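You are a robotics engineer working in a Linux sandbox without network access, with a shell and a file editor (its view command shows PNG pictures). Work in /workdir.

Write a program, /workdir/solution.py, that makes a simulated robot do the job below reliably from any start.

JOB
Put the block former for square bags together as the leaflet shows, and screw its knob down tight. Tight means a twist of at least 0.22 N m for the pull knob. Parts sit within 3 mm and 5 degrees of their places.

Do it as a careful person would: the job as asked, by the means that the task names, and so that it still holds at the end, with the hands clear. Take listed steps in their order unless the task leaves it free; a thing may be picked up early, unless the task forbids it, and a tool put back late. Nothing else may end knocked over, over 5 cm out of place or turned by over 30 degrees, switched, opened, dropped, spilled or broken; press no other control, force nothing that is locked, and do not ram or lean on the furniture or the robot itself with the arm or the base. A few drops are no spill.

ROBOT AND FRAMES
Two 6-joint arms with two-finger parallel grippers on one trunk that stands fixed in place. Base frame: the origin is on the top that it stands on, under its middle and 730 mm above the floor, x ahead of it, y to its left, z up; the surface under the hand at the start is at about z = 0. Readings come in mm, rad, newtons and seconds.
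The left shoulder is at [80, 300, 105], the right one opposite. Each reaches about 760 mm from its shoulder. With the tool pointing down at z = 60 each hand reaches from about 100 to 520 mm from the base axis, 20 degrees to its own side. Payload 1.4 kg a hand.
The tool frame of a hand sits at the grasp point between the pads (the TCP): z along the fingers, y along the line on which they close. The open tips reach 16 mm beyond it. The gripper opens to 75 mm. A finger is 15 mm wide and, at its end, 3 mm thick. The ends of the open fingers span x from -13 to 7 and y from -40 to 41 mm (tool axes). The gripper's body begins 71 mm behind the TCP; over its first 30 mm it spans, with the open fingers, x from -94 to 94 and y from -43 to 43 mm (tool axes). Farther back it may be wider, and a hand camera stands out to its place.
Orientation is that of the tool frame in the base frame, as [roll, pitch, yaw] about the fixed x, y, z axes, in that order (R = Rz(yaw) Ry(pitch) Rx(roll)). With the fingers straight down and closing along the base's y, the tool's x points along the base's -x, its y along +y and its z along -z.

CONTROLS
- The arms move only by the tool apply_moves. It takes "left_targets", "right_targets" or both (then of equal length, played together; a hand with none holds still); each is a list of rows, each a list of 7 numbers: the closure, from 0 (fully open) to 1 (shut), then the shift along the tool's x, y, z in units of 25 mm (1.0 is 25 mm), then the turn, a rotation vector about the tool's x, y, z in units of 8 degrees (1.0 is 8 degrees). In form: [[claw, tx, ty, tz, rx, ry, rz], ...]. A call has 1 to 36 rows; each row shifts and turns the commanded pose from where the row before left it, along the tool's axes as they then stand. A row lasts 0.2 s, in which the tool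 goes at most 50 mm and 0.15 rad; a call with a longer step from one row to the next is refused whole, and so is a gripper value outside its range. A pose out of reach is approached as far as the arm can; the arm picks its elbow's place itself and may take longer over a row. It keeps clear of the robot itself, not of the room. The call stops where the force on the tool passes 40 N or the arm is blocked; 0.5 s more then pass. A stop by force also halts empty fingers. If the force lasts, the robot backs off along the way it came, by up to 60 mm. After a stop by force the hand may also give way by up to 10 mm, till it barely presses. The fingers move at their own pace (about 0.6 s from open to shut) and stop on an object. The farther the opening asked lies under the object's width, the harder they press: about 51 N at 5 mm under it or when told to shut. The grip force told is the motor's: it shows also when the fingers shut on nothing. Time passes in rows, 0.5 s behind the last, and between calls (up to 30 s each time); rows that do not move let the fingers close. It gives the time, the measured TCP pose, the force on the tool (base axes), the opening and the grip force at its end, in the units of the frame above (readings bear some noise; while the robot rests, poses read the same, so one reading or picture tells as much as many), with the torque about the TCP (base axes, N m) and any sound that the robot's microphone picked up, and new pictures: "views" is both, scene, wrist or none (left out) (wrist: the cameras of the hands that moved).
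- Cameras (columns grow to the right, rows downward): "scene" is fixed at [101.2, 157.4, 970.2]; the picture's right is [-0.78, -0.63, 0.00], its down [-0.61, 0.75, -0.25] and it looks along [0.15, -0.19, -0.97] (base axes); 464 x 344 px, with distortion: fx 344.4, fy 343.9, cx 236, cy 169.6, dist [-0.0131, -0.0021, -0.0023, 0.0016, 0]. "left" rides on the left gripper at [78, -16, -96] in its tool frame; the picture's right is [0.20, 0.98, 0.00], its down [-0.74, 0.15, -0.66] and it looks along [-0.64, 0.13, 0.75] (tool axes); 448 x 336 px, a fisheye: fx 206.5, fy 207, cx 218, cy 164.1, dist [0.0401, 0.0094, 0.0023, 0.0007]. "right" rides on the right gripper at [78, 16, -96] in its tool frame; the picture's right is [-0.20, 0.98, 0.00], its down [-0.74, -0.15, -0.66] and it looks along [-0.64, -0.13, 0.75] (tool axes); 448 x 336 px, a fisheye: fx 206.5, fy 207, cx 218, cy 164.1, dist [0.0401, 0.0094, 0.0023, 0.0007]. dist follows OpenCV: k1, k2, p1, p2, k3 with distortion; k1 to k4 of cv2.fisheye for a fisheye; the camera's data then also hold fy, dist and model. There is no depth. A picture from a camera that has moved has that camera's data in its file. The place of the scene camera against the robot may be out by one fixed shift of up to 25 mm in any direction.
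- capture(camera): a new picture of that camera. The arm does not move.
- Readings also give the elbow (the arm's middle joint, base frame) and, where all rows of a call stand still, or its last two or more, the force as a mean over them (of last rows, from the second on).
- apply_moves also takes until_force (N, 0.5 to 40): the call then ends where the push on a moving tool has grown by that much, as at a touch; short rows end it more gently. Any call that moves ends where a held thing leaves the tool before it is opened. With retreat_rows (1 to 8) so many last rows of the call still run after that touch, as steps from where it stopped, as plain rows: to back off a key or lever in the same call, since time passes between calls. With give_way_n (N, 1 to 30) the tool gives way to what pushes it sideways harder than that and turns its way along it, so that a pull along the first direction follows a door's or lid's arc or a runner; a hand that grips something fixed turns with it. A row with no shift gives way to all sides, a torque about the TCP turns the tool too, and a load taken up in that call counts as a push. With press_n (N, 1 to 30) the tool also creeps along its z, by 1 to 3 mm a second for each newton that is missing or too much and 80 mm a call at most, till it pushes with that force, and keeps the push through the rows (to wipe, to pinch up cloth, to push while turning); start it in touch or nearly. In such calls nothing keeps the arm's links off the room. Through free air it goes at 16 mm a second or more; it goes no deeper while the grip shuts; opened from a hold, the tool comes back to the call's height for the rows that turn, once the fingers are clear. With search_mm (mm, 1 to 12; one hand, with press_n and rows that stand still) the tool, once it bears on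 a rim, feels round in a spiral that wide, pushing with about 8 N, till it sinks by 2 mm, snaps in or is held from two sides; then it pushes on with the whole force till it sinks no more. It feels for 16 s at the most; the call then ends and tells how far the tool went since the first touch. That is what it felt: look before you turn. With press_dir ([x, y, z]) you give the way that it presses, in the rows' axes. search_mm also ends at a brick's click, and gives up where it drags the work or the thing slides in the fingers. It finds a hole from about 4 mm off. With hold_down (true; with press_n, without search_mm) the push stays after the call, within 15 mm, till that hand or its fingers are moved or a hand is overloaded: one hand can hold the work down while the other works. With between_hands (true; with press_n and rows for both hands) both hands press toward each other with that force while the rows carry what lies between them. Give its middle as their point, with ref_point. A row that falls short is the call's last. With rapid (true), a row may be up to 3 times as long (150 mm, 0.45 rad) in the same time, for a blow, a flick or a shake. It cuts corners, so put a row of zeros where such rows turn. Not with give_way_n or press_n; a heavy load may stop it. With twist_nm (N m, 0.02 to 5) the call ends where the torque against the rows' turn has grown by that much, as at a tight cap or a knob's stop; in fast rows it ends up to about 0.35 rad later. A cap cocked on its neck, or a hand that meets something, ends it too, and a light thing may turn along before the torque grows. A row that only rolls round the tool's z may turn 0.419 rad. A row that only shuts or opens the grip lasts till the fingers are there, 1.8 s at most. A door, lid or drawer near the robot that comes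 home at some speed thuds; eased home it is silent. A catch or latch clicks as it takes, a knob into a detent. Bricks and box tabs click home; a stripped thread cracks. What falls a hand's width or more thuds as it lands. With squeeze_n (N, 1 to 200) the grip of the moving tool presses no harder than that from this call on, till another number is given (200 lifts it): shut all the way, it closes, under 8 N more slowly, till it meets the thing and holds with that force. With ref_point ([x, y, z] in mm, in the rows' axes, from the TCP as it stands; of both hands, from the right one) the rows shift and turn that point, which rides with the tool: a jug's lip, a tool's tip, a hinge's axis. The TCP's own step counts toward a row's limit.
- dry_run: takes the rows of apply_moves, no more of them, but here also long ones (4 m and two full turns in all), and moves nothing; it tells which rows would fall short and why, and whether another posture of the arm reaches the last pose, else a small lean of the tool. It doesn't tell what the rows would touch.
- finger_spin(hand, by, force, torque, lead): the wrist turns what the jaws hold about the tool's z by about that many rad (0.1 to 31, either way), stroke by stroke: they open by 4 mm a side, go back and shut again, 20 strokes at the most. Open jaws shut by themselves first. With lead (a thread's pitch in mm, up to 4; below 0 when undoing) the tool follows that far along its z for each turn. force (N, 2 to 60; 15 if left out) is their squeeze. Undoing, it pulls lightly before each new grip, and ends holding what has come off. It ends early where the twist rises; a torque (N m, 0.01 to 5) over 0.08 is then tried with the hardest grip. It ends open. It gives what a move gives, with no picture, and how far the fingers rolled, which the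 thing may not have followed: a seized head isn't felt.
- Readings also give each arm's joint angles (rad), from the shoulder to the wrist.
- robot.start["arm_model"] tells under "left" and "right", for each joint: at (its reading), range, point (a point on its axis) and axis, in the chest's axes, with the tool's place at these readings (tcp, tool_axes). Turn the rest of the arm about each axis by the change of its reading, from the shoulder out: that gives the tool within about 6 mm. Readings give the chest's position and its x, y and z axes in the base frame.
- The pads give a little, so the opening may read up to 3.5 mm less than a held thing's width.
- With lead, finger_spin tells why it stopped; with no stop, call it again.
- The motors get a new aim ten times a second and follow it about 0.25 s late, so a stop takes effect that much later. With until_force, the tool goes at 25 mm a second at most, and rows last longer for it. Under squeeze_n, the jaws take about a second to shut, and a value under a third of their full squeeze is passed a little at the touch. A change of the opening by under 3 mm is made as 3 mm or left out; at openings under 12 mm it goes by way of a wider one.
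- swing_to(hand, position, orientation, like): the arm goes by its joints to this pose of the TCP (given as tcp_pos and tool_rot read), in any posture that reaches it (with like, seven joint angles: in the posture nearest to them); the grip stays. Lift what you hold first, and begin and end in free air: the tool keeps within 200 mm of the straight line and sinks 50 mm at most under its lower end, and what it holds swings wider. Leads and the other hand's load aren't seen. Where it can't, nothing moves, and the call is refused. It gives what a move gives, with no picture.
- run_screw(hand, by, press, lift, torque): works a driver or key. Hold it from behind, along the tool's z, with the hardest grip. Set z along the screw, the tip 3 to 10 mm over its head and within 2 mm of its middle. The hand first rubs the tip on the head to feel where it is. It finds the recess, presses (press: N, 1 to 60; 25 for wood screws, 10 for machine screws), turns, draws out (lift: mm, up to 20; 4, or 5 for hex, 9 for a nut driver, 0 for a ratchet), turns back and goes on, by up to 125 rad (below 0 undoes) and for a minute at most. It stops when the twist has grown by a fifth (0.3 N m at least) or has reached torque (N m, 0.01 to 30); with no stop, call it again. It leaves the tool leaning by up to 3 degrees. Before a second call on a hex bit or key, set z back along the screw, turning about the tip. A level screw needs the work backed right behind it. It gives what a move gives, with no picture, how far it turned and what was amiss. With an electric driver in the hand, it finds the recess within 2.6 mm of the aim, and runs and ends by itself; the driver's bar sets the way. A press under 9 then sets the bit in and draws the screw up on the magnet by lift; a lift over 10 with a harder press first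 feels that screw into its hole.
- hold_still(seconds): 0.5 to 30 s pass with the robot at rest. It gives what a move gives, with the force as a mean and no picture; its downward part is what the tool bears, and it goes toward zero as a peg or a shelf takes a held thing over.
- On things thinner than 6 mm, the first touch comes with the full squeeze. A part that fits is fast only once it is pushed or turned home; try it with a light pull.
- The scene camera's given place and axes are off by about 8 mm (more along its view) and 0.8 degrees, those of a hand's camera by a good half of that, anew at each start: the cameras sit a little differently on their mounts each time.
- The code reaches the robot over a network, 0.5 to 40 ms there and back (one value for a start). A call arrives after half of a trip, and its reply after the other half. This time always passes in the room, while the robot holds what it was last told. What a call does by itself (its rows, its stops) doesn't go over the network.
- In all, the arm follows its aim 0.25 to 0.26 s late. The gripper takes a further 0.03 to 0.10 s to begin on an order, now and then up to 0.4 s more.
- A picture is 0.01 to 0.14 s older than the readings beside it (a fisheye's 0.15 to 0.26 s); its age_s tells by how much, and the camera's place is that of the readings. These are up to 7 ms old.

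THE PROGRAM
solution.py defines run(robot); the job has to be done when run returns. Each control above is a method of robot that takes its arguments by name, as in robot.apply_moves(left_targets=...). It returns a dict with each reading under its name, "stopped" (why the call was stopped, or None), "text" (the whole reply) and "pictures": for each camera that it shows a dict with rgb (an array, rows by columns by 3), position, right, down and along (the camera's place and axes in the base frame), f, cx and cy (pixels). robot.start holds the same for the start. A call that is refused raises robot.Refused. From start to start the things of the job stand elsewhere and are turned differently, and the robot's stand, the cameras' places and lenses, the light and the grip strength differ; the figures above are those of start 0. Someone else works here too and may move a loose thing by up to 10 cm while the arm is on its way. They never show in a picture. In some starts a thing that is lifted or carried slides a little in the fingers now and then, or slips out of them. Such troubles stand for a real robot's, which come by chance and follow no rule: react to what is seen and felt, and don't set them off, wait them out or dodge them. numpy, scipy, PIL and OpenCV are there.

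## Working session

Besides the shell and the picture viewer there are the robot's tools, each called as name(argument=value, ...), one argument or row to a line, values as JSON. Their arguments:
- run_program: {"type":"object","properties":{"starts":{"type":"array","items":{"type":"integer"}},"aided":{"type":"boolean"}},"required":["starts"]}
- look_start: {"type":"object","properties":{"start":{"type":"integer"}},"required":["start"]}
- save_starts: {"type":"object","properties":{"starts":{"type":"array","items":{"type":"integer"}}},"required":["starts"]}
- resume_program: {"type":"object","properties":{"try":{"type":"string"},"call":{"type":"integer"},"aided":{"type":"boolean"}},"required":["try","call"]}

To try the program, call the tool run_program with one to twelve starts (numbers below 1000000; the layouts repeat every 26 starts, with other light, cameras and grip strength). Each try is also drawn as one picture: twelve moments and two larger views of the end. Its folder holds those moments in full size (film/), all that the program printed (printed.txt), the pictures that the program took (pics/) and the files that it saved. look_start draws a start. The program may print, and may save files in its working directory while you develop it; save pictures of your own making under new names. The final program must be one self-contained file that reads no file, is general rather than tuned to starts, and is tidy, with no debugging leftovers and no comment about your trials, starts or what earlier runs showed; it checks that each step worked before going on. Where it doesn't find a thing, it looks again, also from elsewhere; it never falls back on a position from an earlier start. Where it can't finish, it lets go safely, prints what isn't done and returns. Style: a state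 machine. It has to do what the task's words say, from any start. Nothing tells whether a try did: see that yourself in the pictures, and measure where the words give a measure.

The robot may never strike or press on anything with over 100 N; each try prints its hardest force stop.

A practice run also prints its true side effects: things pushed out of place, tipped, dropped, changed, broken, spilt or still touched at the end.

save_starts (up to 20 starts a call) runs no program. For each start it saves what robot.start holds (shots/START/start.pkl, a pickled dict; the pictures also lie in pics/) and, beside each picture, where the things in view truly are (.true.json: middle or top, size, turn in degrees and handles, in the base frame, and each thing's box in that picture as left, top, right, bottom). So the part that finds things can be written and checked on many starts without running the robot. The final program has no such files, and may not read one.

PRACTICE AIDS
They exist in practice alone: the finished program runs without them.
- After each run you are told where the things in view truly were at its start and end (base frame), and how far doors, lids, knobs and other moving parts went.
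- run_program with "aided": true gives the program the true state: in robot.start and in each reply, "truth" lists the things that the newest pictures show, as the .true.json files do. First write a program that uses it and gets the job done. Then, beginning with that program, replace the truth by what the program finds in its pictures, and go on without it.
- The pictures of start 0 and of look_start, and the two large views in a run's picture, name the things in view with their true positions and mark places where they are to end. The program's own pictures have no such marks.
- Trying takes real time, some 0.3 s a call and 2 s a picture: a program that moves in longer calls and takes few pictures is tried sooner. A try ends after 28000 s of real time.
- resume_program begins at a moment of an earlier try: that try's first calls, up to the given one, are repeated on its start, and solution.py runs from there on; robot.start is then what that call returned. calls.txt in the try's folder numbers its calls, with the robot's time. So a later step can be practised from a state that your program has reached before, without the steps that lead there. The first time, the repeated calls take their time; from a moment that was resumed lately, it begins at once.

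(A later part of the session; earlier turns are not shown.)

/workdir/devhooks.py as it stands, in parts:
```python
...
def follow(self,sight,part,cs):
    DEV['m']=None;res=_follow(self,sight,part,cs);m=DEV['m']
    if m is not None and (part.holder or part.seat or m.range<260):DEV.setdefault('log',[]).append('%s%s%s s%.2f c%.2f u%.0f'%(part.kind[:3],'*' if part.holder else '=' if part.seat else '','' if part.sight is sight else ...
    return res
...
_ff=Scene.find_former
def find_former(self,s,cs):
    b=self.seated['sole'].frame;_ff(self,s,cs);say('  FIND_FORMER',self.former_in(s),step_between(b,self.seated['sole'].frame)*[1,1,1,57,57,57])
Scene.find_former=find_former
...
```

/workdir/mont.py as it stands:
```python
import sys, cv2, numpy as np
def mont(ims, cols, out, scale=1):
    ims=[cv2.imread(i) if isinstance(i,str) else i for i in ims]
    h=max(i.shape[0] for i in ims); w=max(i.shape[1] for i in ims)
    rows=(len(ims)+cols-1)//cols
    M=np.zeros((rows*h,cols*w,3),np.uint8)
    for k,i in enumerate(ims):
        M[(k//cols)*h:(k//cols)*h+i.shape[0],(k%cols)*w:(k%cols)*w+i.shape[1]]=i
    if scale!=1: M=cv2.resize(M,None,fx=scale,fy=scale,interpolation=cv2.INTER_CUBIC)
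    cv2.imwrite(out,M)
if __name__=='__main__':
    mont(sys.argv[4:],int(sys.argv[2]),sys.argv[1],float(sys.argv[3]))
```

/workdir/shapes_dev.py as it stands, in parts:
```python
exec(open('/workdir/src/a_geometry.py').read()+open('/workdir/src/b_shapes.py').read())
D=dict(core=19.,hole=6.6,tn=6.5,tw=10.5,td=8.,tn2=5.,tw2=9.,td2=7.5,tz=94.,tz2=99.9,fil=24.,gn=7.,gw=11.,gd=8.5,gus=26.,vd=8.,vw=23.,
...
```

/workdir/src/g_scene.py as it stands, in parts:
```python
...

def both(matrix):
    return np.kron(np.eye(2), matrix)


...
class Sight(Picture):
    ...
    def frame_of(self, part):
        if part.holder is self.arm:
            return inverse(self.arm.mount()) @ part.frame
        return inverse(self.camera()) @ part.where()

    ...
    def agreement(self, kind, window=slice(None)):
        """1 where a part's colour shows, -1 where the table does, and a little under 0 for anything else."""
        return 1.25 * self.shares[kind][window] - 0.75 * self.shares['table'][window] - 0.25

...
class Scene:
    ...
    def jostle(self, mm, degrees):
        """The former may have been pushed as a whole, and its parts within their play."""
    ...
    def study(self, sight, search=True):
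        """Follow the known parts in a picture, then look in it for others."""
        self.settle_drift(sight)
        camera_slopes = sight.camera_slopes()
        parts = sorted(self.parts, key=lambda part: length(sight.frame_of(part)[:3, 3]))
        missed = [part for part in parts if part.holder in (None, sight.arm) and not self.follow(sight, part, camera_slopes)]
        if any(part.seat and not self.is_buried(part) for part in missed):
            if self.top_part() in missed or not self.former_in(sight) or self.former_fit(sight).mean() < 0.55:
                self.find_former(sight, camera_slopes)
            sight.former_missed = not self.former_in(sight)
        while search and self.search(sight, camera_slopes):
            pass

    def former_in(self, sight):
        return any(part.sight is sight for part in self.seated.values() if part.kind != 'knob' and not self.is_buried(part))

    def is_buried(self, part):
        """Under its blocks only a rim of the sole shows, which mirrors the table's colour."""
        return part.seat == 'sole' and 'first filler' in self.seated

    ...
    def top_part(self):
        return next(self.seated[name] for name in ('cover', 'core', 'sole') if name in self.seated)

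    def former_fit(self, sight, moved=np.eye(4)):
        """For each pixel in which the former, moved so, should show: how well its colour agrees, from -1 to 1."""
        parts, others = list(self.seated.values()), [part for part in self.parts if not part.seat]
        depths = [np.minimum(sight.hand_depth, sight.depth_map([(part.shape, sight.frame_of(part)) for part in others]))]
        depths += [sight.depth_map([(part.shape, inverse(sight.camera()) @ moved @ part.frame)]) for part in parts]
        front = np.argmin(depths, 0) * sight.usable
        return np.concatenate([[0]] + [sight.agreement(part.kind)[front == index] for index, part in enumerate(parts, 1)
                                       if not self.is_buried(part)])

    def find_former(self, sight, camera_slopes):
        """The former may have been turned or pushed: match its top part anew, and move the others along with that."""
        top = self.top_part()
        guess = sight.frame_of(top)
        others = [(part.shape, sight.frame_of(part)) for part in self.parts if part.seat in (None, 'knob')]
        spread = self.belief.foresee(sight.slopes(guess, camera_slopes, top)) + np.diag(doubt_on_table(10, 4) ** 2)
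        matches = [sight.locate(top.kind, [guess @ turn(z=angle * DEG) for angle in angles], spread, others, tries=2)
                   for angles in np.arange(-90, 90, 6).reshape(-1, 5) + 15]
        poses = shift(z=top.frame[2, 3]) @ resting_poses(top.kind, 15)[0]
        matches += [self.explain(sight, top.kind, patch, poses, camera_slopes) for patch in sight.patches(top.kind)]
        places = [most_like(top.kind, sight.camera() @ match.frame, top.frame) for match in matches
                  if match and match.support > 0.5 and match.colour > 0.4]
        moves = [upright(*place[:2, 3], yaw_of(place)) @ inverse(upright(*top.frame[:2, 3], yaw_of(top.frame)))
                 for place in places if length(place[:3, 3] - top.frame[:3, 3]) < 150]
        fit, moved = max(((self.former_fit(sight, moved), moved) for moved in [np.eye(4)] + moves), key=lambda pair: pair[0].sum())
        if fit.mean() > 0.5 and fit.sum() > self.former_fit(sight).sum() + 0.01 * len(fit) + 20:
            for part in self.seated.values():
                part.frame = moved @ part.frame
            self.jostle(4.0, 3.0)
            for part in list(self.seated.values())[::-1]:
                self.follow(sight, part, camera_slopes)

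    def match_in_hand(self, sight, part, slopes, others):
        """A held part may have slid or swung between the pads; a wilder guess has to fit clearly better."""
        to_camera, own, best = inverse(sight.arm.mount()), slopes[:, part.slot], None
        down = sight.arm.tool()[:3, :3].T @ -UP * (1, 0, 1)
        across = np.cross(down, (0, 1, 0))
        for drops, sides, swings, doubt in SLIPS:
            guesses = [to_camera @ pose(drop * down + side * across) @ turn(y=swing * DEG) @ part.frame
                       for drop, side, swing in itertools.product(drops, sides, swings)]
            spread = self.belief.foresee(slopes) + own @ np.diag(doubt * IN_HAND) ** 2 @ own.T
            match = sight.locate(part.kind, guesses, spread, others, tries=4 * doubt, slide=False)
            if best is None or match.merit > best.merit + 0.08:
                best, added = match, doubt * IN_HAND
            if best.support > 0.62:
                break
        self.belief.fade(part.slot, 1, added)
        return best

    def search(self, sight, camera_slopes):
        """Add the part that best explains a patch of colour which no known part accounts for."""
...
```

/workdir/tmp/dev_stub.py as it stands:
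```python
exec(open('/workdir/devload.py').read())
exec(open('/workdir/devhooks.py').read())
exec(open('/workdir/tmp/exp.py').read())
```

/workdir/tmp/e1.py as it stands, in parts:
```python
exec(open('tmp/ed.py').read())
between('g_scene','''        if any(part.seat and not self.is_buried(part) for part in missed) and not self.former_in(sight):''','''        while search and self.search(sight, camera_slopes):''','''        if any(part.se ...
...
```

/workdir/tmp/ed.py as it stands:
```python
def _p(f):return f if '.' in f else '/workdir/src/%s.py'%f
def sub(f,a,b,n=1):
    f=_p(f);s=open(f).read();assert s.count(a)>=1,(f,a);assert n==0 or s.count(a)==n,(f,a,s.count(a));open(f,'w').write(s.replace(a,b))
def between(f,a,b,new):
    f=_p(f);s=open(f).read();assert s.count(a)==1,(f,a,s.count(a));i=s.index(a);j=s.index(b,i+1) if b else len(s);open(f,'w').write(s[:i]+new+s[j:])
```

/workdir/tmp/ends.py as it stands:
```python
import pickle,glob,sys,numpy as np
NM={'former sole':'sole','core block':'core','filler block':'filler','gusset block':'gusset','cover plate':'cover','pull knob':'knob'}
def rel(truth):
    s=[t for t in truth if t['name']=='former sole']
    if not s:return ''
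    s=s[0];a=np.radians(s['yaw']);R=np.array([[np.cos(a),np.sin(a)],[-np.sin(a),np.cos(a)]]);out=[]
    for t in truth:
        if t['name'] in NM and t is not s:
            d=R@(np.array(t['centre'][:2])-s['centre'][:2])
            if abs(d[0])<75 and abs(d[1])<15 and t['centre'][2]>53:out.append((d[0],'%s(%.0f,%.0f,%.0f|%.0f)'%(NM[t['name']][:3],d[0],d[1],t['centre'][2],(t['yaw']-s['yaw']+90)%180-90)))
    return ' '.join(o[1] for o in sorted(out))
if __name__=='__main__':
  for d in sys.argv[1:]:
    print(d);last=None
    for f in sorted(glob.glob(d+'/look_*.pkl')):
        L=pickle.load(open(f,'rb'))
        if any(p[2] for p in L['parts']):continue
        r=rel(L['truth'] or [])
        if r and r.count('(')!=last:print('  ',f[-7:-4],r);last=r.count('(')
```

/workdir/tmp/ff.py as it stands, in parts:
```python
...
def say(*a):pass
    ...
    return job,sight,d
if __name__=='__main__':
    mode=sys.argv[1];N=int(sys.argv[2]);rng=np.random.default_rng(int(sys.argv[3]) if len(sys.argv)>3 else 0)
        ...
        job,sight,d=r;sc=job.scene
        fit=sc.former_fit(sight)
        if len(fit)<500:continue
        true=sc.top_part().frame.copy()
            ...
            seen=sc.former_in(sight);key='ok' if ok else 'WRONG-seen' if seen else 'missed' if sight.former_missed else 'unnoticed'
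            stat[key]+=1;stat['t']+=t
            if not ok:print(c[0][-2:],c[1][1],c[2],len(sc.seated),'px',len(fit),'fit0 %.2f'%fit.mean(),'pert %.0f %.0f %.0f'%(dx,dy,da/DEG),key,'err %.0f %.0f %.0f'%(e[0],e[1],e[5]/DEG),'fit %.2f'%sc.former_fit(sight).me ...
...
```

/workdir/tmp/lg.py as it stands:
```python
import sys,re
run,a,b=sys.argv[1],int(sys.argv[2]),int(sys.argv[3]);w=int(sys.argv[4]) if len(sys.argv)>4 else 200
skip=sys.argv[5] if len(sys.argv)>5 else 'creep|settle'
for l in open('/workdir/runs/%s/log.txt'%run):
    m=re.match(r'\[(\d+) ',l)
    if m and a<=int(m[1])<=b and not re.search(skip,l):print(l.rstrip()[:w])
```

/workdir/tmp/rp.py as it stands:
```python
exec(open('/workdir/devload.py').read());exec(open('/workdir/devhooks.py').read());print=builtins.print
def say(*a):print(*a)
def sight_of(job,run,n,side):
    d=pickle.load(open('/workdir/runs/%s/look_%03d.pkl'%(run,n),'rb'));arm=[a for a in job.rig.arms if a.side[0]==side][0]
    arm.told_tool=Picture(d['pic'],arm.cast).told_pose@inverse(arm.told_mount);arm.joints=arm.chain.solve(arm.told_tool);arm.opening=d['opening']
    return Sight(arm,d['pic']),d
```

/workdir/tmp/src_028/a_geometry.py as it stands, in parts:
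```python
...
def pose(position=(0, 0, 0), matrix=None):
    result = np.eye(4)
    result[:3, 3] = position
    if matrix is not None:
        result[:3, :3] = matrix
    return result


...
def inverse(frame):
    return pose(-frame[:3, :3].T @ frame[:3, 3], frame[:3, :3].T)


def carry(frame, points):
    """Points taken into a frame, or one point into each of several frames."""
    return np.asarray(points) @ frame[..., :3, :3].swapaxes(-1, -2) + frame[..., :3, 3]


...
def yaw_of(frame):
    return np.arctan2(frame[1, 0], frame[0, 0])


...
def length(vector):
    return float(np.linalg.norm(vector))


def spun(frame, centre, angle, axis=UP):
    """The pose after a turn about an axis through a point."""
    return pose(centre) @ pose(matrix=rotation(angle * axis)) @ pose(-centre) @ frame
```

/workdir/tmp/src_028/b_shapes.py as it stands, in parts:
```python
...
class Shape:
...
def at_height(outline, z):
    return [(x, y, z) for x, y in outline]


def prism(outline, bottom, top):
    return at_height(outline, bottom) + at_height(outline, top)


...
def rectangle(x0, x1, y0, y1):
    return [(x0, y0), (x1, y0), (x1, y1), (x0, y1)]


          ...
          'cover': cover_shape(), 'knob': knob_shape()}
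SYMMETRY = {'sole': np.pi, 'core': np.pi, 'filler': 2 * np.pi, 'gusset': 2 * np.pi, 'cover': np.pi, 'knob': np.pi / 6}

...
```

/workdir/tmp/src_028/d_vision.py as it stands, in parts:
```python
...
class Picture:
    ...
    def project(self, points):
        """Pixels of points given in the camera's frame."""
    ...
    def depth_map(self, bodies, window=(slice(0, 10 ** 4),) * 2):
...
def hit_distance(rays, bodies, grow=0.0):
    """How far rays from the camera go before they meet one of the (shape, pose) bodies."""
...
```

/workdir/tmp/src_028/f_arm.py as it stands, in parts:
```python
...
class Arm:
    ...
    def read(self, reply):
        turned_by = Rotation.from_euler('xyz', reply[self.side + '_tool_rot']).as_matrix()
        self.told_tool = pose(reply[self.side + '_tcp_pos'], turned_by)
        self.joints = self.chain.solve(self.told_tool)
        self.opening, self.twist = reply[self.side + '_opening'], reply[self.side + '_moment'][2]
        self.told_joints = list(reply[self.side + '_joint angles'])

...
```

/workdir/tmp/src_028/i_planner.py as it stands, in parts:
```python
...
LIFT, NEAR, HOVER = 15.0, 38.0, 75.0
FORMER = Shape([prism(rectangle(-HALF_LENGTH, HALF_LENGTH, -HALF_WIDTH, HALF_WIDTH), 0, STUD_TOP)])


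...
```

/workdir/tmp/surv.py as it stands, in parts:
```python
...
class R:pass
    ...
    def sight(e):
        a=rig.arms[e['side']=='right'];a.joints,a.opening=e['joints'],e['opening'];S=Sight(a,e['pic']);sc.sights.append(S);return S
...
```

```bash
cd /workdir; export OMP_NUM_THREADS=1; python3 - <<'EOF'
exec(open('tmp/ed.py').read())
sub('g_scene','if fit.mean() > 0.5 and fit.sum()','if fit.mean() > 0.2 and fit.sum()')
EOF
(timeout 550 python3 tmp/ff.py near 120 > tmp/o1.txt &  timeout 550 python3 tmp/ff.py far 100 1 > tmp/o2.txt; wait); cat tmp/o1.txt; echo; cat tmp/o2.txt
```

```text
59 align 24 1 px 1100 fit0 0.89 pert -1 11 6 WRONG-seen err -8 -1 2 fit 0.89
70 grasp 39 3 px 7648 fit0 0.81 pert 14 -2 13 missed err 6 13 13 fit 0.51
57 insert 59 4 px 1167 fit0 0.54 pert -15 7 -4 WRONG-seen err -17 -0 2 fit 0.34
60 inspect 71 6 px 4999 fit0 0.83 pert 12 13 12 WRONG-seen err -12 5 1 fit 0.70
63 insert 116 6 px 2985 fit0 0.92 pert -11 -11 5 missed err 12 -11 5 fit 0.18
66 grasp 92 6 px 2178 fit0 0.73 pert -7 -8 11 WRONG-seen err 7 -4 -2 fit 0.77
54 align 32 1 px 1320 fit0 0.74 pert -6 3 -6 WRONG-seen err -3 -1 1 fit 0.74
65 insert 57 4 px 34102 fit0 0.87 pert 3 -15 -16 missed err 15 3 -16 fit 0.52
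57 inspect 75 6 px 3543 fit0 0.90 pert 13 -8 -9 WRONG-seen err 2 4 0 fit 0.90
57 bring 80 6 px 9998 fit0 0.85 pert -2 -6 19 WRONG-seen err 2 -3 4 fit 0.65
54 approach 65 4 px 1160 fit0 0.76 pert -5 -3 15 WRONG-seen err 2 -6 6 fit 0.54
59 insert 81 6 px 3699 fit0 0.96 pert -2 -7 13 missed err 5 -6 13 fit 0.36
62 bring 43 2 px 739 fit0 0.83 pert -11 12 -4 unnoticed err -12 -11 -4 fit 0.34
63 bring 113 6 px 5872 fit0 0.75 pert -14 -10 11 missed err 10 -14 11 fit 0.41
63 inspect 109 6 px 7618 fit0 0.87 pert -15 2 -12 WRONG-seen err -1 -8 -7 fit 0.38
65 grasp 23 1 px 4084 fit0 0.30 pert -6 -1 -18 WRONG-seen err 0 -0 -3 fit 0.29
57 insert 82 6 px 2534 fit0 0.96 pert 5 8 -7 missed err -8 5 -7 fit 0.12
68 inspect 65 6 px 7428 fit0 0.85 pert -9 12 15 WRONG-seen err -4 -2 3 fit 0.69
70 align 90 6 px 3343 fit0 0.94 pert -3 12 14 missed err -12 0 14 fit 0.63
62 insert 97 6 px 3881 fit0 0.95 pert 6 5 14 missed err -5 6 14 fit 0.22
68 grasp 68 6 px 13201 fit0 0.91 pert 12 -4 14 missed err 7 10 14 fit 0.25
54 grasp 36 2 px 5814 fit0 0.63 pert -10 -1 3 WRONG-seen err 0 -1 8 fit 0.64
61 align 53 4 px 1865 fit0 0.82 pert 8 13 2 WRONG-seen err -2 3 -3 fit 0.83
54 grasp 85 6 px 4339 fit0 0.74 pert 13 -5 11 missed err 5 13 11 fit 0.39
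59 bring 67 5 px 4664 fit0 0.86 pert -5 -15 -1 WRONG-seen err 2 -2 0 fit 0.85
62 grasp 92 6 px 14459 fit0 0.90 pert 8 -13 -16 WRONG-seen err 12 6 -21 fit 0.65
68 grasp 48 4 px 3255 fit0 0.82 pert 0 4 -17 WRONG-seen err -3 4 -15 fit 0.74
68 approach 67 6 px 10553 fit0 0.89 pert 8 -11 7 WRONG-seen err 6 -1 4 fit 0.67
62 bring 71 4 px 3518 fit0 0.85 pert -4 -14 19 missed err 14 -4 19 fit 0.45
63 insert 61 2 px 14345 fit0 0.79 pert 10 2 -15 unnoticed err -2 10 -15 fit 0.56
57 align 28 1 px 1209 fit0 0.78 pert 4 -10 13 WRONG-seen err 10 1 1 fit 0.78
63 bring 145 7 px 12428 fit0 0.84 pert 5 13 5 WRONG-seen err -12 1 0 fit 0.85
56 bring 68 5 px 844 fit0 0.55 pert -12 -6 12 missed err -7 12 12 fit 0.20
61 bring 71 6 px 8484 fit0 0.72 pert -7 -13 7 missed err 13 -7 7 fit 0.17
66 align 97 6 px 2982 fit0 0.95 pert 2 -14 3 WRONG-seen err 4 1 1 fit 0.96
65 inspect 67 6 px 7126 fit0 0.89 pert -13 -14 2 missed err 14 -13 2 fit 0.13
59 bring 66 5 px 4108 fit0 0.85 pert -9 -13 17 missed err 6 -15 17 fit 0.46
[('WRONG-seen', 20), ('missed', 15), ('ok', 83), ('t', 90.49402592300005), ('unnoticed', 2)]

65 align 53 4 px 2940 fit0 0.82 pert 38 29 65 missed err -29 38 65 fit -0.96
68 bring 75 6 px 7934 fit0 0.69 pert -50 51 -12 missed err -62 -34 -12 fit -0.41
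60 grasp 36 3 px 11226 fit0 0.89 pert -32 -22 89 missed err 22 -32 89 fit 0.28
61 tighten 96 8 px 15523 fit0 0.84 pert 64 -58 -33 WRONG-seen err 24 -0 -0 fit 0.44
57 bring 56 4 px 3811 fit0 0.80 pert 31 -65 -84 missed err 65 31 -84 fit -0.47
66 align 106 7 px 12255 fit0 0.85 pert -64 52 -30 missed err -52 -63 -30 fit -0.86
66 bring 31 1 px 1853 fit0 0.39 pert -25 41 -33 missed err -41 -25 -33 fit 0.22
70 approach 85 6 px 10197 fit0 0.88 pert 33 -18 -36 WRONG-seen err -20 -16 -5 fit 0.83
68 wind 99 8 px 17889 fit0 0.74 pert 26 51 -20 missed err -47 32 -19 fit -0.40
66 align 71 4 px 2010 fit0 0.85 pert 30 36 -76 missed err -36 30 -76 fit -0.47
66 align 42 1 px 1041 fit0 0.91 pert -51 35 37 missed err -35 -51 37 fit -0.77
63 bring 136 7 px 12745 fit0 0.39 pert 17 11 -77 missed err -12 17 -78 fit -0.31
57 bring 65 5 px 1121 fit0 0.29 pert 17 35 -64 missed err -35 17 -64 fit -0.67
66 bring 32 1 px 2599 fit0 0.36 pert 13 45 -55 missed err -45 13 -55 fit -0.38
62 align 86 5 px 3028 fit0 0.87 pert 58 66 38 unnoticed err -66 58 38 fit -0.99
70 align 71 4 px 1951 fit0 0.89 pert 52 -32 30 missed err 45 42 30 fit 0.26
56 wind 104 8 px 17791 fit0 0.84 pert 42 -14 -9 missed err -9 -44 -9 fit -0.37
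60 align 87 7 px 11584 fit0 0.93 pert 59 -60 -62 WRONG-seen err -30 0 -0 fit 0.78
61 wind 89 8 px 18665 fit0 0.78 pert 66 -33 71 missed err 23 70 70 fit -0.54
61 wind 87 8 px 18516 fit0 0.79 pert 57 -67 -88 missed err 59 65 -88 fit -0.13
65 align 74 6 px 2992 fit0 0.90 pert -24 60 52 missed err -60 -25 52 fit -0.83
66 wind 120 8 px 15205 fit0 0.67 pert -16 50 -35 WRONG-seen err 30 0 -0 fit 0.24
65 bring 63 5 px 3551 fit0 0.82 pert 65 -14 -52 missed err 14 66 -52 fit -0.57
59 bring 25 1 px 1089 fit0 0.56 pert -55 62 31 unnoticed err -81 -17 31 fit 0.00
54 insert 80 5 px 1032 fit0 0.62 pert -61 47 85 missed err -46 -62 85 fit -0.60
62 bring 30 1 px 1811 fit0 0.40 pert 47 -69 -5 missed err 70 46 -5 fit -0.70
59 bring 57 4 px 3218 fit0 0.87 pert 12 54 0 missed err -40 38 0 fit -0.64
54 grasp 49 3 px 6498 fit0 0.62 pert -2 -63 61 missed err 63 -2 61 fit -0.49
62 wind 117 8 px 17092 fit0 0.86 pert 33 -22 -83 missed err 18 35 -83 fit 0.05
66 wind 123 8 px 15194 fit0 0.67 pert -40 27 -67 WRONG-seen err 30 -0 -0 fit 0.25
57 insert 82 6 px 2534 fit0 0.96 pert -30 34 64 missed err -34 -29 64 fit -0.76
68 insert 24 1 px 2976 fit0 0.72 pert 49 -49 -54 WRONG-seen err 5 0 -0 fit 0.73
54 insert 33 1 px 3283 fit0 0.59 pert -19 -68 -11 WRONG-seen err 12 0 0 fit 0.60
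56 insert 82 6 px 3301 fit0 0.95 pert -24 -52 -5 missed err -53 23 -5 fit -0.77
61 bring 22 1 px 1266 fit0 0.23 pert 26 -23 77 missed err 22 26 77 fit -0.65
65 insert 36 2 px 3128 fit0 0.50 pert 50 -27 -83 missed err 27 51 -83 fit -0.76
63 inspect 108 6 px 4853 fit0 0.80 pert 38 -36 -30 missed err 35 39 -30 fit -0.36
59 insert 81 6 px 3699 fit0 0.96 pert 11 70 -36 missed err -55 45 -36 fit -0.92
65 bring 51 4 px 502 fit0 0.47 pert -4 18 33 unnoticed err -18 -5 33 fit 0.00
66 align 72 4 px 1982 fit0 0.85 pert 22 -54 -67 missed err 54 23 -67 fit -0.52
62 align 96 6 px 3456 fit0 0.92 pert 61 64 -19 missed err -64 62 -19 fit -0.94
59 insert 38 2 px 20303 fit0 0.87 pert 25 -25 65 missed err 35 9 65 fit 0.42
63 bring 103 5 px 3021 fit0 0.74 pert -13 -49 -88 unnoticed err 50 -10 -88 fit -0.66
59 bring 58 4 px 3739 fit0 0.88 pert 19 -38 82 missed err 42 -2 82 fit 0.01
66 wind 124 8 px 15569 fit0 0.65 pert -43 -26 87 WRONG-seen err 30 -0 -0 fit 0.23
62 bring 39 2 px 3339 fit0 0.84 pert 3 59 51 unnoticed err -59 4 51 fit -0.35
63 align 54 2 px 1539 fit0 0.60 pert -53 -40 -20 unnoticed err 40 -53 -20 fit 0.00
68 approach 47 4 px 3390 fit0 0.83 pert -62 -38 59 missed err 21 -70 59 fit 0.07
62 align 45 2 px 3115 fit0 0.83 pert 54 70 82 unnoticed err -69 55 82 fit -0.99
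63 align 50 2 px 1449 fit0 0.64 pert 23 -27 23 unnoticed err 27 24 23 fit -0.61
70 grasp 39 3 px 7648 fit0 0.81 pert -5 48 -8 missed err -48 7 -8 fit 0.09
54 bring 87 6 px 6160 fit0 0.80 pert -40 -25 45 missed err 26 -40 45 fit -0.06
68 wind 93 8 px 16076 fit0 0.77 pert -20 36 -82 WRONG-seen err 14 -0 0 fit 0.48
59 align 68 5 px 1893 fit0 0.85 pert 59 -35 -49 missed err 60 33 -49 fit -0.53
54 wind 108 8 px 20062 fit0 0.87 pert 68 57 6 missed err -64 62 6 fit -0.40
62 insert 97 6 px 3881 fit0 0.95 pert 15 -35 10 missed err 35 15 10 fit -0.68
65 insert 57 4 px 34102 fit0 0.87 pert 38 -30 -5 missed err 29 38 -5 fit 0.25
[('WRONG-seen', 9), ('missed', 40), ('ok', 43), ('t', 118.57206249699996), ('unnoticed', 8)]
```

```bash
cd /workdir; export OMP_NUM_THREADS=1; cat > tmp/e2.py <<'EOF'
exec(open('tmp/ed.py').read())
between('g_scene','''        if any(part.seat and not self.is_buried(part) for part in missed):''','''        while search and self.search(sight, camera_slopes):''','''        if any(part.seat and not self.is_buried(part) for part in missed):
            self.find_former(sight, camera_slopes, self.top_part() in missed or not self.former_in(sight))
            sight.former_missed = not self.former_in(sight)
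''')
between('g_scene','''    def former_fit(self''','''    def match_in_hand(self''','''    def former_fit(self, sight, gains, moved, shifts):
        """How well the colours agree with the former, moved so and then by each shift; and in how many pixels it shows."""
        camera = sight.camera()
        bodies = [(part.shape, inverse(camera) @ moved @ part.frame) for part in self.seated.values()]
        middle = carry(bodies[0][1], FORMER.centre)
        rays = middle + lattice(7.0, 18)[:, :2] @ np.linalg.svd(middle[None])[2][1:]
        depths = np.array([hit_distance(rays, [body]) for body in bodies])
        hit = np.isfinite(depths.min(0))
        rays, owners, points = rays[hit], depths.argmin(0)[hit], rays[hit] * depths.min(0)[hit, None]
        areas = (7.0 * sight.focal[0]) ** 2 * length(middle) / np.linalg.norm(rays, axis=1) ** 3
        areas *= (owners > 0) | (np.abs(carry(camera, points)[:, 2] - PLATE_HEIGHT) < 1)
        shifted = points + (shifts @ camera[:3, :3])[:, None]
        columns, rows = np.clip(sight.project(shifted).round().astype(int), 0, (sight.width - 1, sight.height - 1)).T
        found = gains[owners[:, None], rows, columns].T
        areas = areas * (points ** 2).sum(1) / (shifted ** 2).sum(2) * (found != 0)
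        return (found * areas).sum(1), areas.sum(1)

    def find_former(self, sight, camera_slopes, doubted):
        """The former may have been turned or pushed as a whole: find the least move after which its colours fit."""
        sole, parts = self.seated['sole'].frame, list(self.seated.values())
        others = sight.depth_map([(part.shape, sight.frame_of(part)) for part in self.parts if part.holder])
        gains = np.array([sight.agreement(part.kind) * sight.open_view * np.isinf(others) for part in parts])
        moved, still = np.eye(4), np.zeros((1, 3))
        (before,), (area,) = self.former_fit(sight, gains, moved, still)
        if before > 0.7 * area and not doubted:
            return
        for step, angle, count in ((16.0, 12 * DEG, 7), (6.0, 4 * DEG, 3), (2.0, 1.3 * DEG, 3)):
            shifts, options = lattice(step, count), []
            for index in range(-count, count + 1):
                turned_ = spun(moved, carry(moved, sole[:3, 3]), index * angle)
                effort = np.linalg.norm(shifts + carry(turned_, sole[:3, 3]) - sole[:3, 3], axis=1) + abs(yaw_of(turned_)) / DEG
                scores = self.former_fit(sight, gains, turned_, shifts)[0] * (1 - effort / 600)
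                options.append((scores.max(), pose(shifts[scores.argmax()]) @ turned_))
            moved = max(options, key=lambda option: option[0])[1]
        (after,), (area,) = self.former_fit(sight, gains, moved, still)
        if after > max(0.5 * area, before + 0.03 * area + 40):
            for part in parts:
                part.frame, part.sight = moved @ part.frame, None
            self.jostle(4.0, 3.0)
            for part in parts[::-1]:
                self.follow(sight, part, camera_slopes)

''')
sub('g_scene','''def both(matrix):''','''def lattice(step, count):
    """Level points round the origin, so many steps to each side."""
    return np.array(at_height(itertools.product(step * np.arange(-count, count + 1), repeat=2), 0.0))


def both(matrix):''')
sub('i_planner','''FORMER = Shape([prism(rectangle(-HALF_LENGTH, HALF_LENGTH, -HALF_WIDTH, HALF_WIDTH), 0, STUD_TOP)])
''','')
sub('b_shapes','''SYMMETRY = {''','''FORMER = Shape([prism(rectangle(-HALF_LENGTH, HALF_LENGTH, -HALF_WIDTH, HALF_WIDTH), 0, STUD_TOP)])
SYMMETRY = {''')
sub('tmp/ff.py','''if __name__''','''def ffit(sc,sight):
    others = sight.depth_map([(part.shape, sight.frame_of(part)) for part in sc.parts if part.holder])
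    gains = np.array([sight.agreement(part.kind) * sight.open_view * np.isinf(others) for part in sc.seated.values()])
    (a,),(b,)=sc.former_fit(sight,gains,np.eye(4),np.zeros((1,3)));return np.full(int(b)+1,a/max(b,1))
if __name__''')
sub('tmp/ff.py','sc.former_fit(sight)','ffit(sc,sight)',0)
sub('devhooks.py','''def find_former(self,s,cs):
    b=self.seated['sole'].frame;_ff(self,s,cs);say(''','''def find_former(self,s,cs,*a):
    b=self.seated['sole'].frame;_ff(self,s,cs,*a)
    if b is not self.seated['sole'].frame or not self.former_in(s):say(''')
EOF
python3 tmp/e2.py; (timeout 550 python3 tmp/ff.py near 120 > tmp/o1.txt &  timeout 550 python3 tmp/ff.py far 100 1 > tmp/o2.txt; wait); cat tmp/o1.txt; echo; cat tmp/o2.txt
```

```text
59 align 24 1 px 603 fit0 0.98 pert -1 11 6 WRONG-seen err -8 -1 2 fit 0.97
57 insert 59 4 px 1534 fit0 0.48 pert -15 7 -4 missed err -7 -14 -4 fit -0.39
63 insert 116 6 px 2521 fit0 0.90 pert -11 -11 5 missed err 7 -1 2 fit 0.77
66 grasp 92 6 px 1598 fit0 0.71 pert -7 -8 11 WRONG-seen err 7 -4 -2 fit 0.73
54 align 32 1 px 670 fit0 0.99 pert -6 3 -6 WRONG-seen err -3 -1 1 fit 0.99
65 insert 57 4 px 20456 fit0 0.83 pert 3 -15 -16 missed err 3 3 6 fit 0.84
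57 inspect 75 6 px 3388 fit0 0.87 pert 13 -8 -9 WRONG-seen err 2 4 0 fit 0.87
59 insert 81 6 px 3070 fit0 0.96 pert -2 -7 13 WRONG-seen err 1 -3 2 fit 0.98
62 bring 43 2 px 538 fit0 0.93 pert -11 12 -4 unnoticed err -12 -11 -4 fit -0.23
65 grasp 23 1 px 1394 fit0 0.94 pert -6 -1 -18 WRONG-seen err 0 -0 -3 fit 0.85
56 set_down 26 1 px 639 fit0 0.91 pert 9 12 10 missed err -4 1 1 fit 0.96
60 align 23 1 px 721 fit0 0.99 pert 9 10 11 WRONG-seen err 70 0 0 fit 0.83
62 insert 97 6 px 3190 fit0 0.94 pert 6 5 14 WRONG-seen err -0 3 -3 fit 0.96
56 insert 54 3 px 1669 fit0 0.40 pert -6 1 14 missed err 1 6 14 fit -0.17
59 bring 67 5 px 3944 fit0 0.86 pert -5 -15 -1 WRONG-seen err 2 -2 0 fit 0.82
63 insert 61 2 px 5195 fit0 0.84 pert 10 2 -15 unnoticed err -2 10 -15 fit 0.45
70 bring 101 7 px 8715 fit0 0.91 pert 5 13 5 WRONG-seen err -13 1 0 fit 0.92
56 bring 68 5 px 640 fit0 0.65 pert 12 10 14 missed err -7 12 45 fit 0.59
66 align 97 6 px 2447 fit0 0.96 pert 9 4 -6 missed err -6 7 7 fit 0.79
66 align 111 7 px 9918 fit0 0.87 pert 2 -14 3 WRONG-seen err 4 0 0 fit 0.83
54 set_down 54 3 px 2696 fit0 0.68 pert -4 -7 -8 WRONG-seen err 2 1 -9 fit 0.62
[('WRONG-seen', 12), ('missed', 7), ('ok', 99), ('t', 56.115155723999976), ('unnoticed', 2)]

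70 approach 85 6 px 7520 fit0 0.84 pert -25 41 -33 WRONG-seen err 2 2 0 fit 0.83
63 align 46 2 px 939 fit0 0.71 pert -16 -46 -76 unnoticed err 47 -16 -76 fit 0.00
66 align 71 4 px 2156 fit0 0.82 pert 26 51 -20 missed err -5 13 18 fit 0.81
66 align 42 1 px 510 fit0 0.97 pert 30 36 -76 WRONG-seen err -79 0 -0 fit 0.92
59 grasp 32 2 px 5223 fit0 0.76 pert -51 35 37 missed err 1 3 34 fit 0.80
63 bring 136 7 px 11202 fit0 0.39 pert -8 -55 8 missed err 55 -7 7 fit -0.14
57 bring 65 5 px 943 fit0 0.35 pert 17 11 -77 missed err -11 18 -77 fit -0.73
62 align 86 5 px 2514 fit0 0.88 pert 17 35 -64 unnoticed err -35 18 -64 fit 0.00
65 align 74 6 px 2525 fit0 0.89 pert 66 -33 71 missed err 5 0 -1 fit 0.79
59 bring 25 1 px 574 fit0 0.97 pert 65 -14 -52 missed err 5 -8 16 fit 0.70
54 insert 80 5 px 1250 fit0 0.47 pert -11 31 49 missed err -30 -11 49 fit -0.84
62 insert 53 2 px 7220 fit0 0.90 pert 33 -22 -83 missed err -3 5 33 fit 0.83
57 bring 24 1 px 577 fit0 0.86 pert -51 43 19 unnoticed err -43 -52 19 fit 0.00
62 align 33 1 px 669 fit0 0.99 pert -45 -30 -82 WRONG-seen err 44 -0 -0 fit 0.86
68 insert 24 1 px 1845 fit0 0.85 pert -55 3 -45 WRONG-seen err 4 -1 -1 fit 0.84
70 bring 78 5 px 2277 fit0 0.84 pert -30 34 64 unnoticed err -41 -20 64 fit -0.25
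54 insert 33 1 px 2364 fit0 0.72 pert 51 -18 38 WRONG-seen err 9 2 2 fit 0.71
59 insert 81 6 px 3070 fit0 0.96 pert -24 -52 -5 missed err 13 -3 1 fit 0.53
66 align 72 4 px 2143 fit0 0.79 pert 50 -27 -83 missed err -5 11 17 fit 0.83
62 align 96 6 px 2837 fit0 0.95 pert 11 70 -36 WRONG-seen err 0 3 -3 fit 0.92
63 align 54 2 px 990 fit0 0.74 pert 25 -25 65 unnoticed err 25 25 65 fit -0.39
62 align 42 2 px 2155 fit0 0.94 pert -13 -49 -88 missed err 18 2 -13 fit 0.68
70 bring 52 3 px 1350 fit0 0.87 pert 3 59 51 unnoticed err -56 18 51 fit 0.00
63 align 50 2 px 927 fit0 0.72 pert -62 -38 59 unnoticed err 38 -62 59 fit 0.00
66 bring 103 7 px 7120 fit0 0.92 pert 54 70 82 unnoticed err -70 54 82 fit -0.99
70 bring 41 3 px 751 fit0 0.84 pert -8 -61 -23 missed err 1 -0 65 fit 0.58
63 approach 63 3 px 1119 fit0 0.33 pert 38 -30 -5 missed err 30 38 -5 fit -0.61
[('WRONG-seen', 6), ('missed', 13), ('ok', 73), ('t', 65.01160956899996), ('unnoticed', 8)]
```

```bash
cd /workdir; export OMP_NUM_THREADS=1; cat > tmp/e3.py <<'EOF'
exec(open('tmp/ed.py').read())
sub('g_scene','''        """How well the colours agree with the former, moved so and then by each shift; and in how many pixels it shows."""''','''        """For the former, moved so and then by each shift: its pixels of the right colour, in view, and in all."""''')
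sub('g_scene','''        areas = areas * (points ** 2).sum(1) / (shifted ** 2).sum(2) * (found != 0)
        return (found * areas).sum(1), areas.sum(1)
''','''        areas = areas * (points ** 2).sum(1) / (shifted ** 2).sum(2)
        return (areas * [found, found != 0, np.ones(found.shape)]).sum(2)
''')
sub('g_scene','''        (before,), (area,) = self.former_fit(sight, gains, moved, still)
        if before > 0.7 * area and not doubted:''','''        before, in_view, _ = self.former_fit(sight, gains, moved, still)[:, 0]
        if before > 0.7 * in_view and not doubted:''')
between('g_scene','''        (after,), (area,) = self.former_fit''','''    def match_in_hand(self''','''        after, in_view, whole = self.former_fit(sight, gains, moved, still)[:, 0]
        if after > max(0.5 * in_view, before + 0.03 * in_view + 40) and in_view > 0.45 * whole:
            for part in parts:
                part.frame, part.sight = moved @ part.frame, None
            self.jostle(4.0, 3.0)
            for part in parts[::-1]:
                self.follow(sight, part, camera_slopes)

''')
sub('tmp/ff.py','(a,),(b,)=sc.former_fit','(a,),(b,),_=sc.former_fit')
sub('tmp/ff.py','if len(fit)<500:continue',"if len(fit)<(500 if mode!='none' else 0):continue")
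sub('tmp/ff.py',"            stat[key]+=1","            if ok and not seen:key='ok-unseen'\n            stat[key]+=1")
EOF
python3 tmp/e3.py; (timeout 570 python3 tmp/ff.py near 200 5 > tmp/o1.txt &  timeout 570 python3 tmp/ff.py none 650 1 > tmp/o2.txt; wait); cat tmp/o1.txt; echo; cat tmp/o2.txt
```

```text
54 bring 31 1 px 545 fit0 0.94 pert 2 -8 -14 missed err 8 2 -14 fit 0.20
70 align 26 1 px 657 fit0 0.99 pert 3 -15 -19 WRONG-seen err 52 0 1 fit 0.88
60 align 67 5 px 2047 fit0 0.82 pert -5 3 17 WRONG-seen err -1 -3 3 fit 0.82
70 align 56 3 px 2538 fit0 0.88 pert -14 -12 -20 missed err 8 -17 -20 fit 0.03
66 bring 108 7 px 7673 fit0 0.95 pert -3 -12 7 WRONG-seen err 8 -0 0 fit 0.89
63 align 115 6 px 2214 fit0 0.89 pert -14 0 -5 unnoticed err -0 -14 -5 fit -0.23
70 bring 47 3 px 762 fit0 0.83 pert -2 7 14 unnoticed err -7 -0 14 fit 0.79
61 align 53 4 px 2178 fit0 0.73 pert 14 8 13 missed err -9 14 13 fit 0.05
65 approach 30 2 px 914 fit0 0.70 pert 13 -3 -6 unnoticed err 3 13 -6 fit 0.56
70 align 59 3 px 2373 fit0 0.89 pert -14 -1 -18 missed err -2 -14 -18 fit 0.28
70 align 50 3 px 2684 fit0 0.83 pert -11 9 19 missed err -12 -8 19 fit 0.56
66 align 40 1 px 516 fit0 0.98 pert 9 4 11 WRONG-seen err -3 2 1 fit 0.98
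60 approach 18 1 px 750 fit0 0.98 pert -13 -6 3 WRONG-seen err 4 -2 -0 fit 0.97
63 grasp 69 3 px 5199 fit0 0.64 pert 5 1 13 missed err -1 5 13 fit 0.52
62 approach 17 1 px 1885 fit0 0.94 pert 9 -3 -15 unnoticed err 3 9 -15 fit 0.74
54 insert 46 2 px 8732 fit0 0.85 pert 15 -8 -19 missed err 8 15 -19 fit 0.10
59 align 36 2 px 1555 fit0 0.86 pert 8 -11 6 WRONG-seen err 5 0 -0 fit 0.68
66 approach 80 5 px 5075 fit0 0.80 pert -13 -2 -5 WRONG-seen err 2 -4 1 fit 0.77
56 grasp 29 1 px 1255 fit0 0.98 pert -14 4 -1 missed err 4 14 -1 fit 0.80
62 align 60 3 px 1885 fit0 0.84 pert -8 14 17 missed err -14 -8 17 fit 0.12
65 align 64 5 px 1063 fit0 0.83 pert -15 -6 -3 missed err 7 -15 -3 fit -0.21
65 approach 22 1 px 1229 fit0 0.92 pert -1 -12 19 unnoticed err 12 -1 19 fit 0.43
66 align 97 6 px 2447 fit0 0.96 pert -7 -4 20 missed err 4 -7 20 fit -0.41
54 insert 91 6 px 1903 fit0 0.88 pert 12 -7 -1 missed err 6 12 -1 fit -0.00
66 bring 39 1 px 1115 fit0 0.94 pert 7 2 16 WRONG-seen err -0 1 4 fit 0.91
54 align 78 5 px 2252 fit0 0.76 pert -6 -12 -17 WRONG-seen err 4 -3 -3 fit 0.59
63 wind 154 8 px 21293 fit0 0.85 pert -2 11 -18 WRONG-seen err -0 -0 -5 fit 0.81
63 align 99 5 px 2750 fit0 0.88 pert -15 -6 -12 missed err 6 -14 -12 fit 0.30
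63 align 73 3 px 2074 fit0 0.82 pert 14 9 -9 missed err -9 14 -9 fit 0.07
62 bring 58 3 px 2333 fit0 0.75 pert 6 11 -18 missed err -11 6 -18 fit 0.26
59 bring 26 1 px 728 fit0 0.95 pert 1 -15 -14 missed err 13 -7 -14 fit 0.11
59 align 79 6 px 2749 fit0 0.92 pert 6 14 -9 missed err -10 12 -9 fit 0.93
57 bring 45 3 px 2248 fit0 0.90 pert 6 -6 16 missed err 6 6 16 fit 0.51
66 bring 104 7 px 8723 fit0 0.96 pert 5 -11 6 WRONG-seen err 9 1 0 fit 0.91
62 set_down 79 5 px 2848 fit0 0.78 pert 4 11 -8 WRONG-seen err -3 -0 -7 fit 0.61
59 approach 54 4 px 3650 fit0 0.79 pert -11 -9 -16 missed err 2 -14 -16 fit 0.04
68 align 52 4 px 2029 fit0 0.87 pert 15 8 -16 missed err -4 16 -16 fit -0.17
66 grasp 29 1 px 1935 fit0 0.81 pert 10 -2 -19 WRONG-seen err 4 1 0 fit 0.84
68 align 44 3 px 1597 fit0 0.86 pert -10 -13 -14 missed err 10 -13 -14 fit 0.02
68 insert 78 6 px 2787 fit0 0.93 pert -12 -2 13 missed err -1 -12 13 fit 0.67
54 grasp 52 3 px 1417 fit0 0.53 pert 7 4 10 WRONG-seen err -3 3 3 fit 0.41
57 align 26 1 px 795 fit0 0.93 pert 11 -1 -14 WRONG-seen err 60 -0 0 fit 0.88
62 align 65 3 px 1865 fit0 0.89 pert -4 14 8 WRONG-seen err -6 -1 0 fit 0.56
68 set_down 70 6 px 3837 fit0 0.77 pert 13 0 -9 WRONG-seen err 4 13 -15 fit 0.90
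59 align 80 6 px 2813 fit0 0.93 pert -9 -8 1 missed err 2 -11 1 fit 0.18
57 align 70 5 px 1434 fit0 0.81 pert -9 -12 13 missed err 12 -9 13 fit 0.48
62 insert 34 1 px 2117 fit0 0.84 pert -2 -12 -4 WRONG-seen err 8 -1 -1 fit 0.93
60 bring 30 2 px 1426 fit0 0.87 pert -12 8 20 missed err -8 -12 20 fit 0.32
57 align 47 3 px 1945 fit0 0.90 pert -13 -4 18 missed err 4 -13 18 fit 0.17
60 wind 104 8 px 21064 fit0 0.87 pert -4 -5 16 WRONG-seen err 0 -0 3 fit 0.82
61 insert 74 6 px 2796 fit0 0.93 pert -5 -1 -18 missed err 1 -5 -18 fit -0.47
63 align 53 2 px 983 fit0 0.76 pert -15 14 5 missed err -14 -15 5 fit -0.18
54 approach 48 3 px 4103 fit0 0.76 pert -9 13 -6 WRONG-seen err -4 -2 -1 fit 0.78
59 approach 31 2 px 4871 fit0 0.83 pert -11 8 -11 WRONG-seen err -4 2 -15 fit 0.76
70 align 35 2 px 1824 fit0 0.80 pert 7 12 18 unnoticed err -9 9 18 fit 0.54
60 align 78 6 px 1856 fit0 0.83 pert 5 -10 -12 WRONG-seen err 2 4 -4 fit 0.76
57 bring 25 1 px 621 fit0 0.99 pert 9 4 -9 missed err -4 9 -9 fit 0.63
62 bring 95 6 px 6168 fit0 0.83 pert 13 -5 4 WRONG-seen err 1 3 -0 fit 0.85
57 approach 52 4 px 2931 fit0 0.58 pert -12 10 -5 WRONG-seen err -7 -6 -5 fit 0.43
63 bring 72 3 px 1158 fit0 0.73 pert -13 1 -18 missed err -0 -13 -18 fit 0.25
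56 insert 72 5 px 20304 fit0 0.86 pert 2 -11 -18 missed err -11 -2 -18 fit 0.18
63 align 81 4 px 2249 fit0 0.87 pert 10 12 19 missed err -12 10 19 fit -0.19
65 insert 65 5 px 1460 fit0 0.66 pert 12 -3 3 missed err 3 12 3 fit 0.31
[('WRONG-seen', 24), ('missed', 33), ('ok', 137), ('t', 91.09858356200014), ('unnoticed', 6)]

60 grasp 19 1 px 2000 fit0 0.98 pert 0 0 0 WRONG-seen err 4 -0 0 fit 0.97
70 insert 36 2 px 2253 fit0 0.60 pert 0 0 0 WRONG-seen err -3 0 0 fit 0.66
68 insert 28 1 px 1774 fit0 0.89 pert 0 0 0 WRONG-seen err 5 1 2 fit 0.85
[('WRONG-seen', 3), ('ok', 633), ('ok-unseen', 14), ('t', 210.19999324999938)]
```

```bash
cd /workdir; export OMP_NUM_THREADS=1; python3 - <<'EOF'
exec(open('tmp/ed.py').read())
sub('g_scene','''        if after > max(0.5 * in_view, before + 0.03 * in_view + 40) and in_view > 0.45 * whole:''','''        needed = np.interp(length(carry(moved, sole[:3, 3]) - sole[:3, 3]), (15, 40), (0.45, 0.7))
        if after > max(0.5 * in_view, before + 0.03 * in_view + 40) and in_view > needed * whole:''')
EOF
python3 tmp/lg.py 028_start66 20 150 170 | head -70; R=runs/028_start66; python3 mont.py tmp/m.png 3 0.55 $R/dbg_018.jpg $R/dbg_021.jpg $R/dbg_031.jpg $R/dbg_032.jpg runs/028_start63/dbg_012.jpg runs/028_start63/dbg_013.jpg
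```

```text
[21 t63] look 3 l
[23 t68] look 4 l
[25 t73] look 5 l
[27 t77] look 6 l
[29 t82] look 7 r
[31 t89] look 8 r gus s0.87 c0.87 u2, NEW fil[191, -18, 50] up[0.0, -0.0, 1.0] s0.89 c0.81 r305
[33 t95] look 9 r
[35 t100] look 10 r
[37 t105] look 11 r
[39 t109] look 12 r
[39 t109] STATE plan
[39 t109] >> the left hand takes the cover to a free spot
[39 t109] STATE approach
[42 t122] look 13 l cov s0.95 c0.98 u6, gus s0.78 c0.91 u7, fil s0.75 c0.75 u2
[42 t122] STATE grasp
[45 t127] look 14 l cov s0.92 c0.98 u13, gus s0.77 c0.89 u4, fil s0.79 c0.77 u1
[53 t136] look 15 l cov* s0.85 c0.86 u0, gus s0.71 c0.85 u4, fil s0.80 c0.79 u2
[53 t136] STATE set_down
[56 t147] look 16 l cov* s0.84 c0.72 u0, gus s0.88 c0.95 u1
[60 t152] STATE release
[64 t157] look 17 l cov s0.90 c0.95 u2, gus s0.87 c0.93 u0
[64 t157] STATE plan
[64 t157] >> the left hand takes the sole to its seat
[64 t157] STATE approach
[67 t168] look 18 l sol FAIL s0.47 c0.93 u4, RE kno[527, 211, 17] up[-0.0, -0.0, 1.0] s0.84 c0.79 r292
[67 t168] >> approach: the sole is not seen where it should be
[67 t168] STATE recover
[70 t174] STATE review
[72 t177] look 19 l
[74 t186] look 20 l sol s0.67 c0.82 u5
[74 t186] STATE plan
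[74 t186] >> the left hand takes the sole to its seat
[74 t186] STATE approach
[77 t197] look 21 l sol FAIL s0.44 c0.88 u0
[77 t197] >> approach: the sole is not seen where it should be
[77 t197] STATE recover
[80 t207] STATE review
[82 t211] look 22 l sol s0.71 c0.81 u2, fil s0.77 c0.78 u2
[82 t211] STATE plan
[82 t211] >> the right hand takes the sole to its seat
[82 t211] STATE approach
[86 t235] look 23 r sol s0.89 c0.91 u7
[86 t235] STATE grasp
[89 t245] look 24 r sol s0.85 c0.88 u0, fil s0.90 c0.80 u4
[97 t254] look 25 r sol* s0.76 c0.85 u0, fil s0.71 c0.78 u3
[97 t254] STATE set_down
[99 t259] look 26 r sol* s0.78 c0.86 u0, fil s0.90 c0.92 u10
[103 t265] STATE release
[107 t269] look 27 r sol= s0.80 c0.91 u1, gus s0.88 c0.99 u2, fil s0.93 c0.91 u1
[107 t269]   MISFIT  | TRUE
[107 t269] STATE plan
[107 t269] >> the left hand takes the core to its seat
[107 t269] STATE approach
[111 t283] look 28 l cor s0.81 c0.87 u4, sol= s0.64 c0.82 u1
[111 t283] STATE grasp
[114 t293] look 29 l cor s0.79 c0.85 u2, fil s0.71 c0.83 u1, sol= s0.64 c0.76 u1
[122 t304] look 30 l cor* s0.76 c0.88 u1, fil s0.76 c0.84 u3, sol= s0.69 c0.81 u6
[122 t304] STATE bring
[124 t308]   FIND_FORMER False [0. 0. 0. 0. 0. 0.]
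[124 t308] look 31 l cor* s0.77 c0.85 u1, sol= FAIL s0.43 c0.86 u1 est [  0.1 -58.  142.5] yaw 0.0 | true [ -0. -57. 140.] yaw 0 tilt 0
[126 t311]   FIND_FORMER False [0. 0. 0. 0. 0. 0.]
[126 t311] look 32 l cor* s0.73 c0.84 u0, fil s0.86 c0.93 u1, sol= FAIL s0.42 c0.78 u2 est [ -3.3 -60.8 120.7] yaw 0.1 | true [ -2.1 -60.9 118. ] yaw 0 tilt 1
[126 t311] >> bring: the former is not seen where it should be
[126 t311] STATE recover
[127 t313] STATE put_away
[128 t314] STATE set_down
[130 t319] look 33 l cor* s0.71 c0.84 u0, fil s0.79 c0.91 u4, fil s0.79 c0.94 u1, sol= s0.71 c0.64 u0
[134 t324] STATE release
[138 t329] look 34 l cor s0.82 c0.85 u0, sol= s0.73 c0.50 u0
[138 t329]   MISFIT  | TRUE
```

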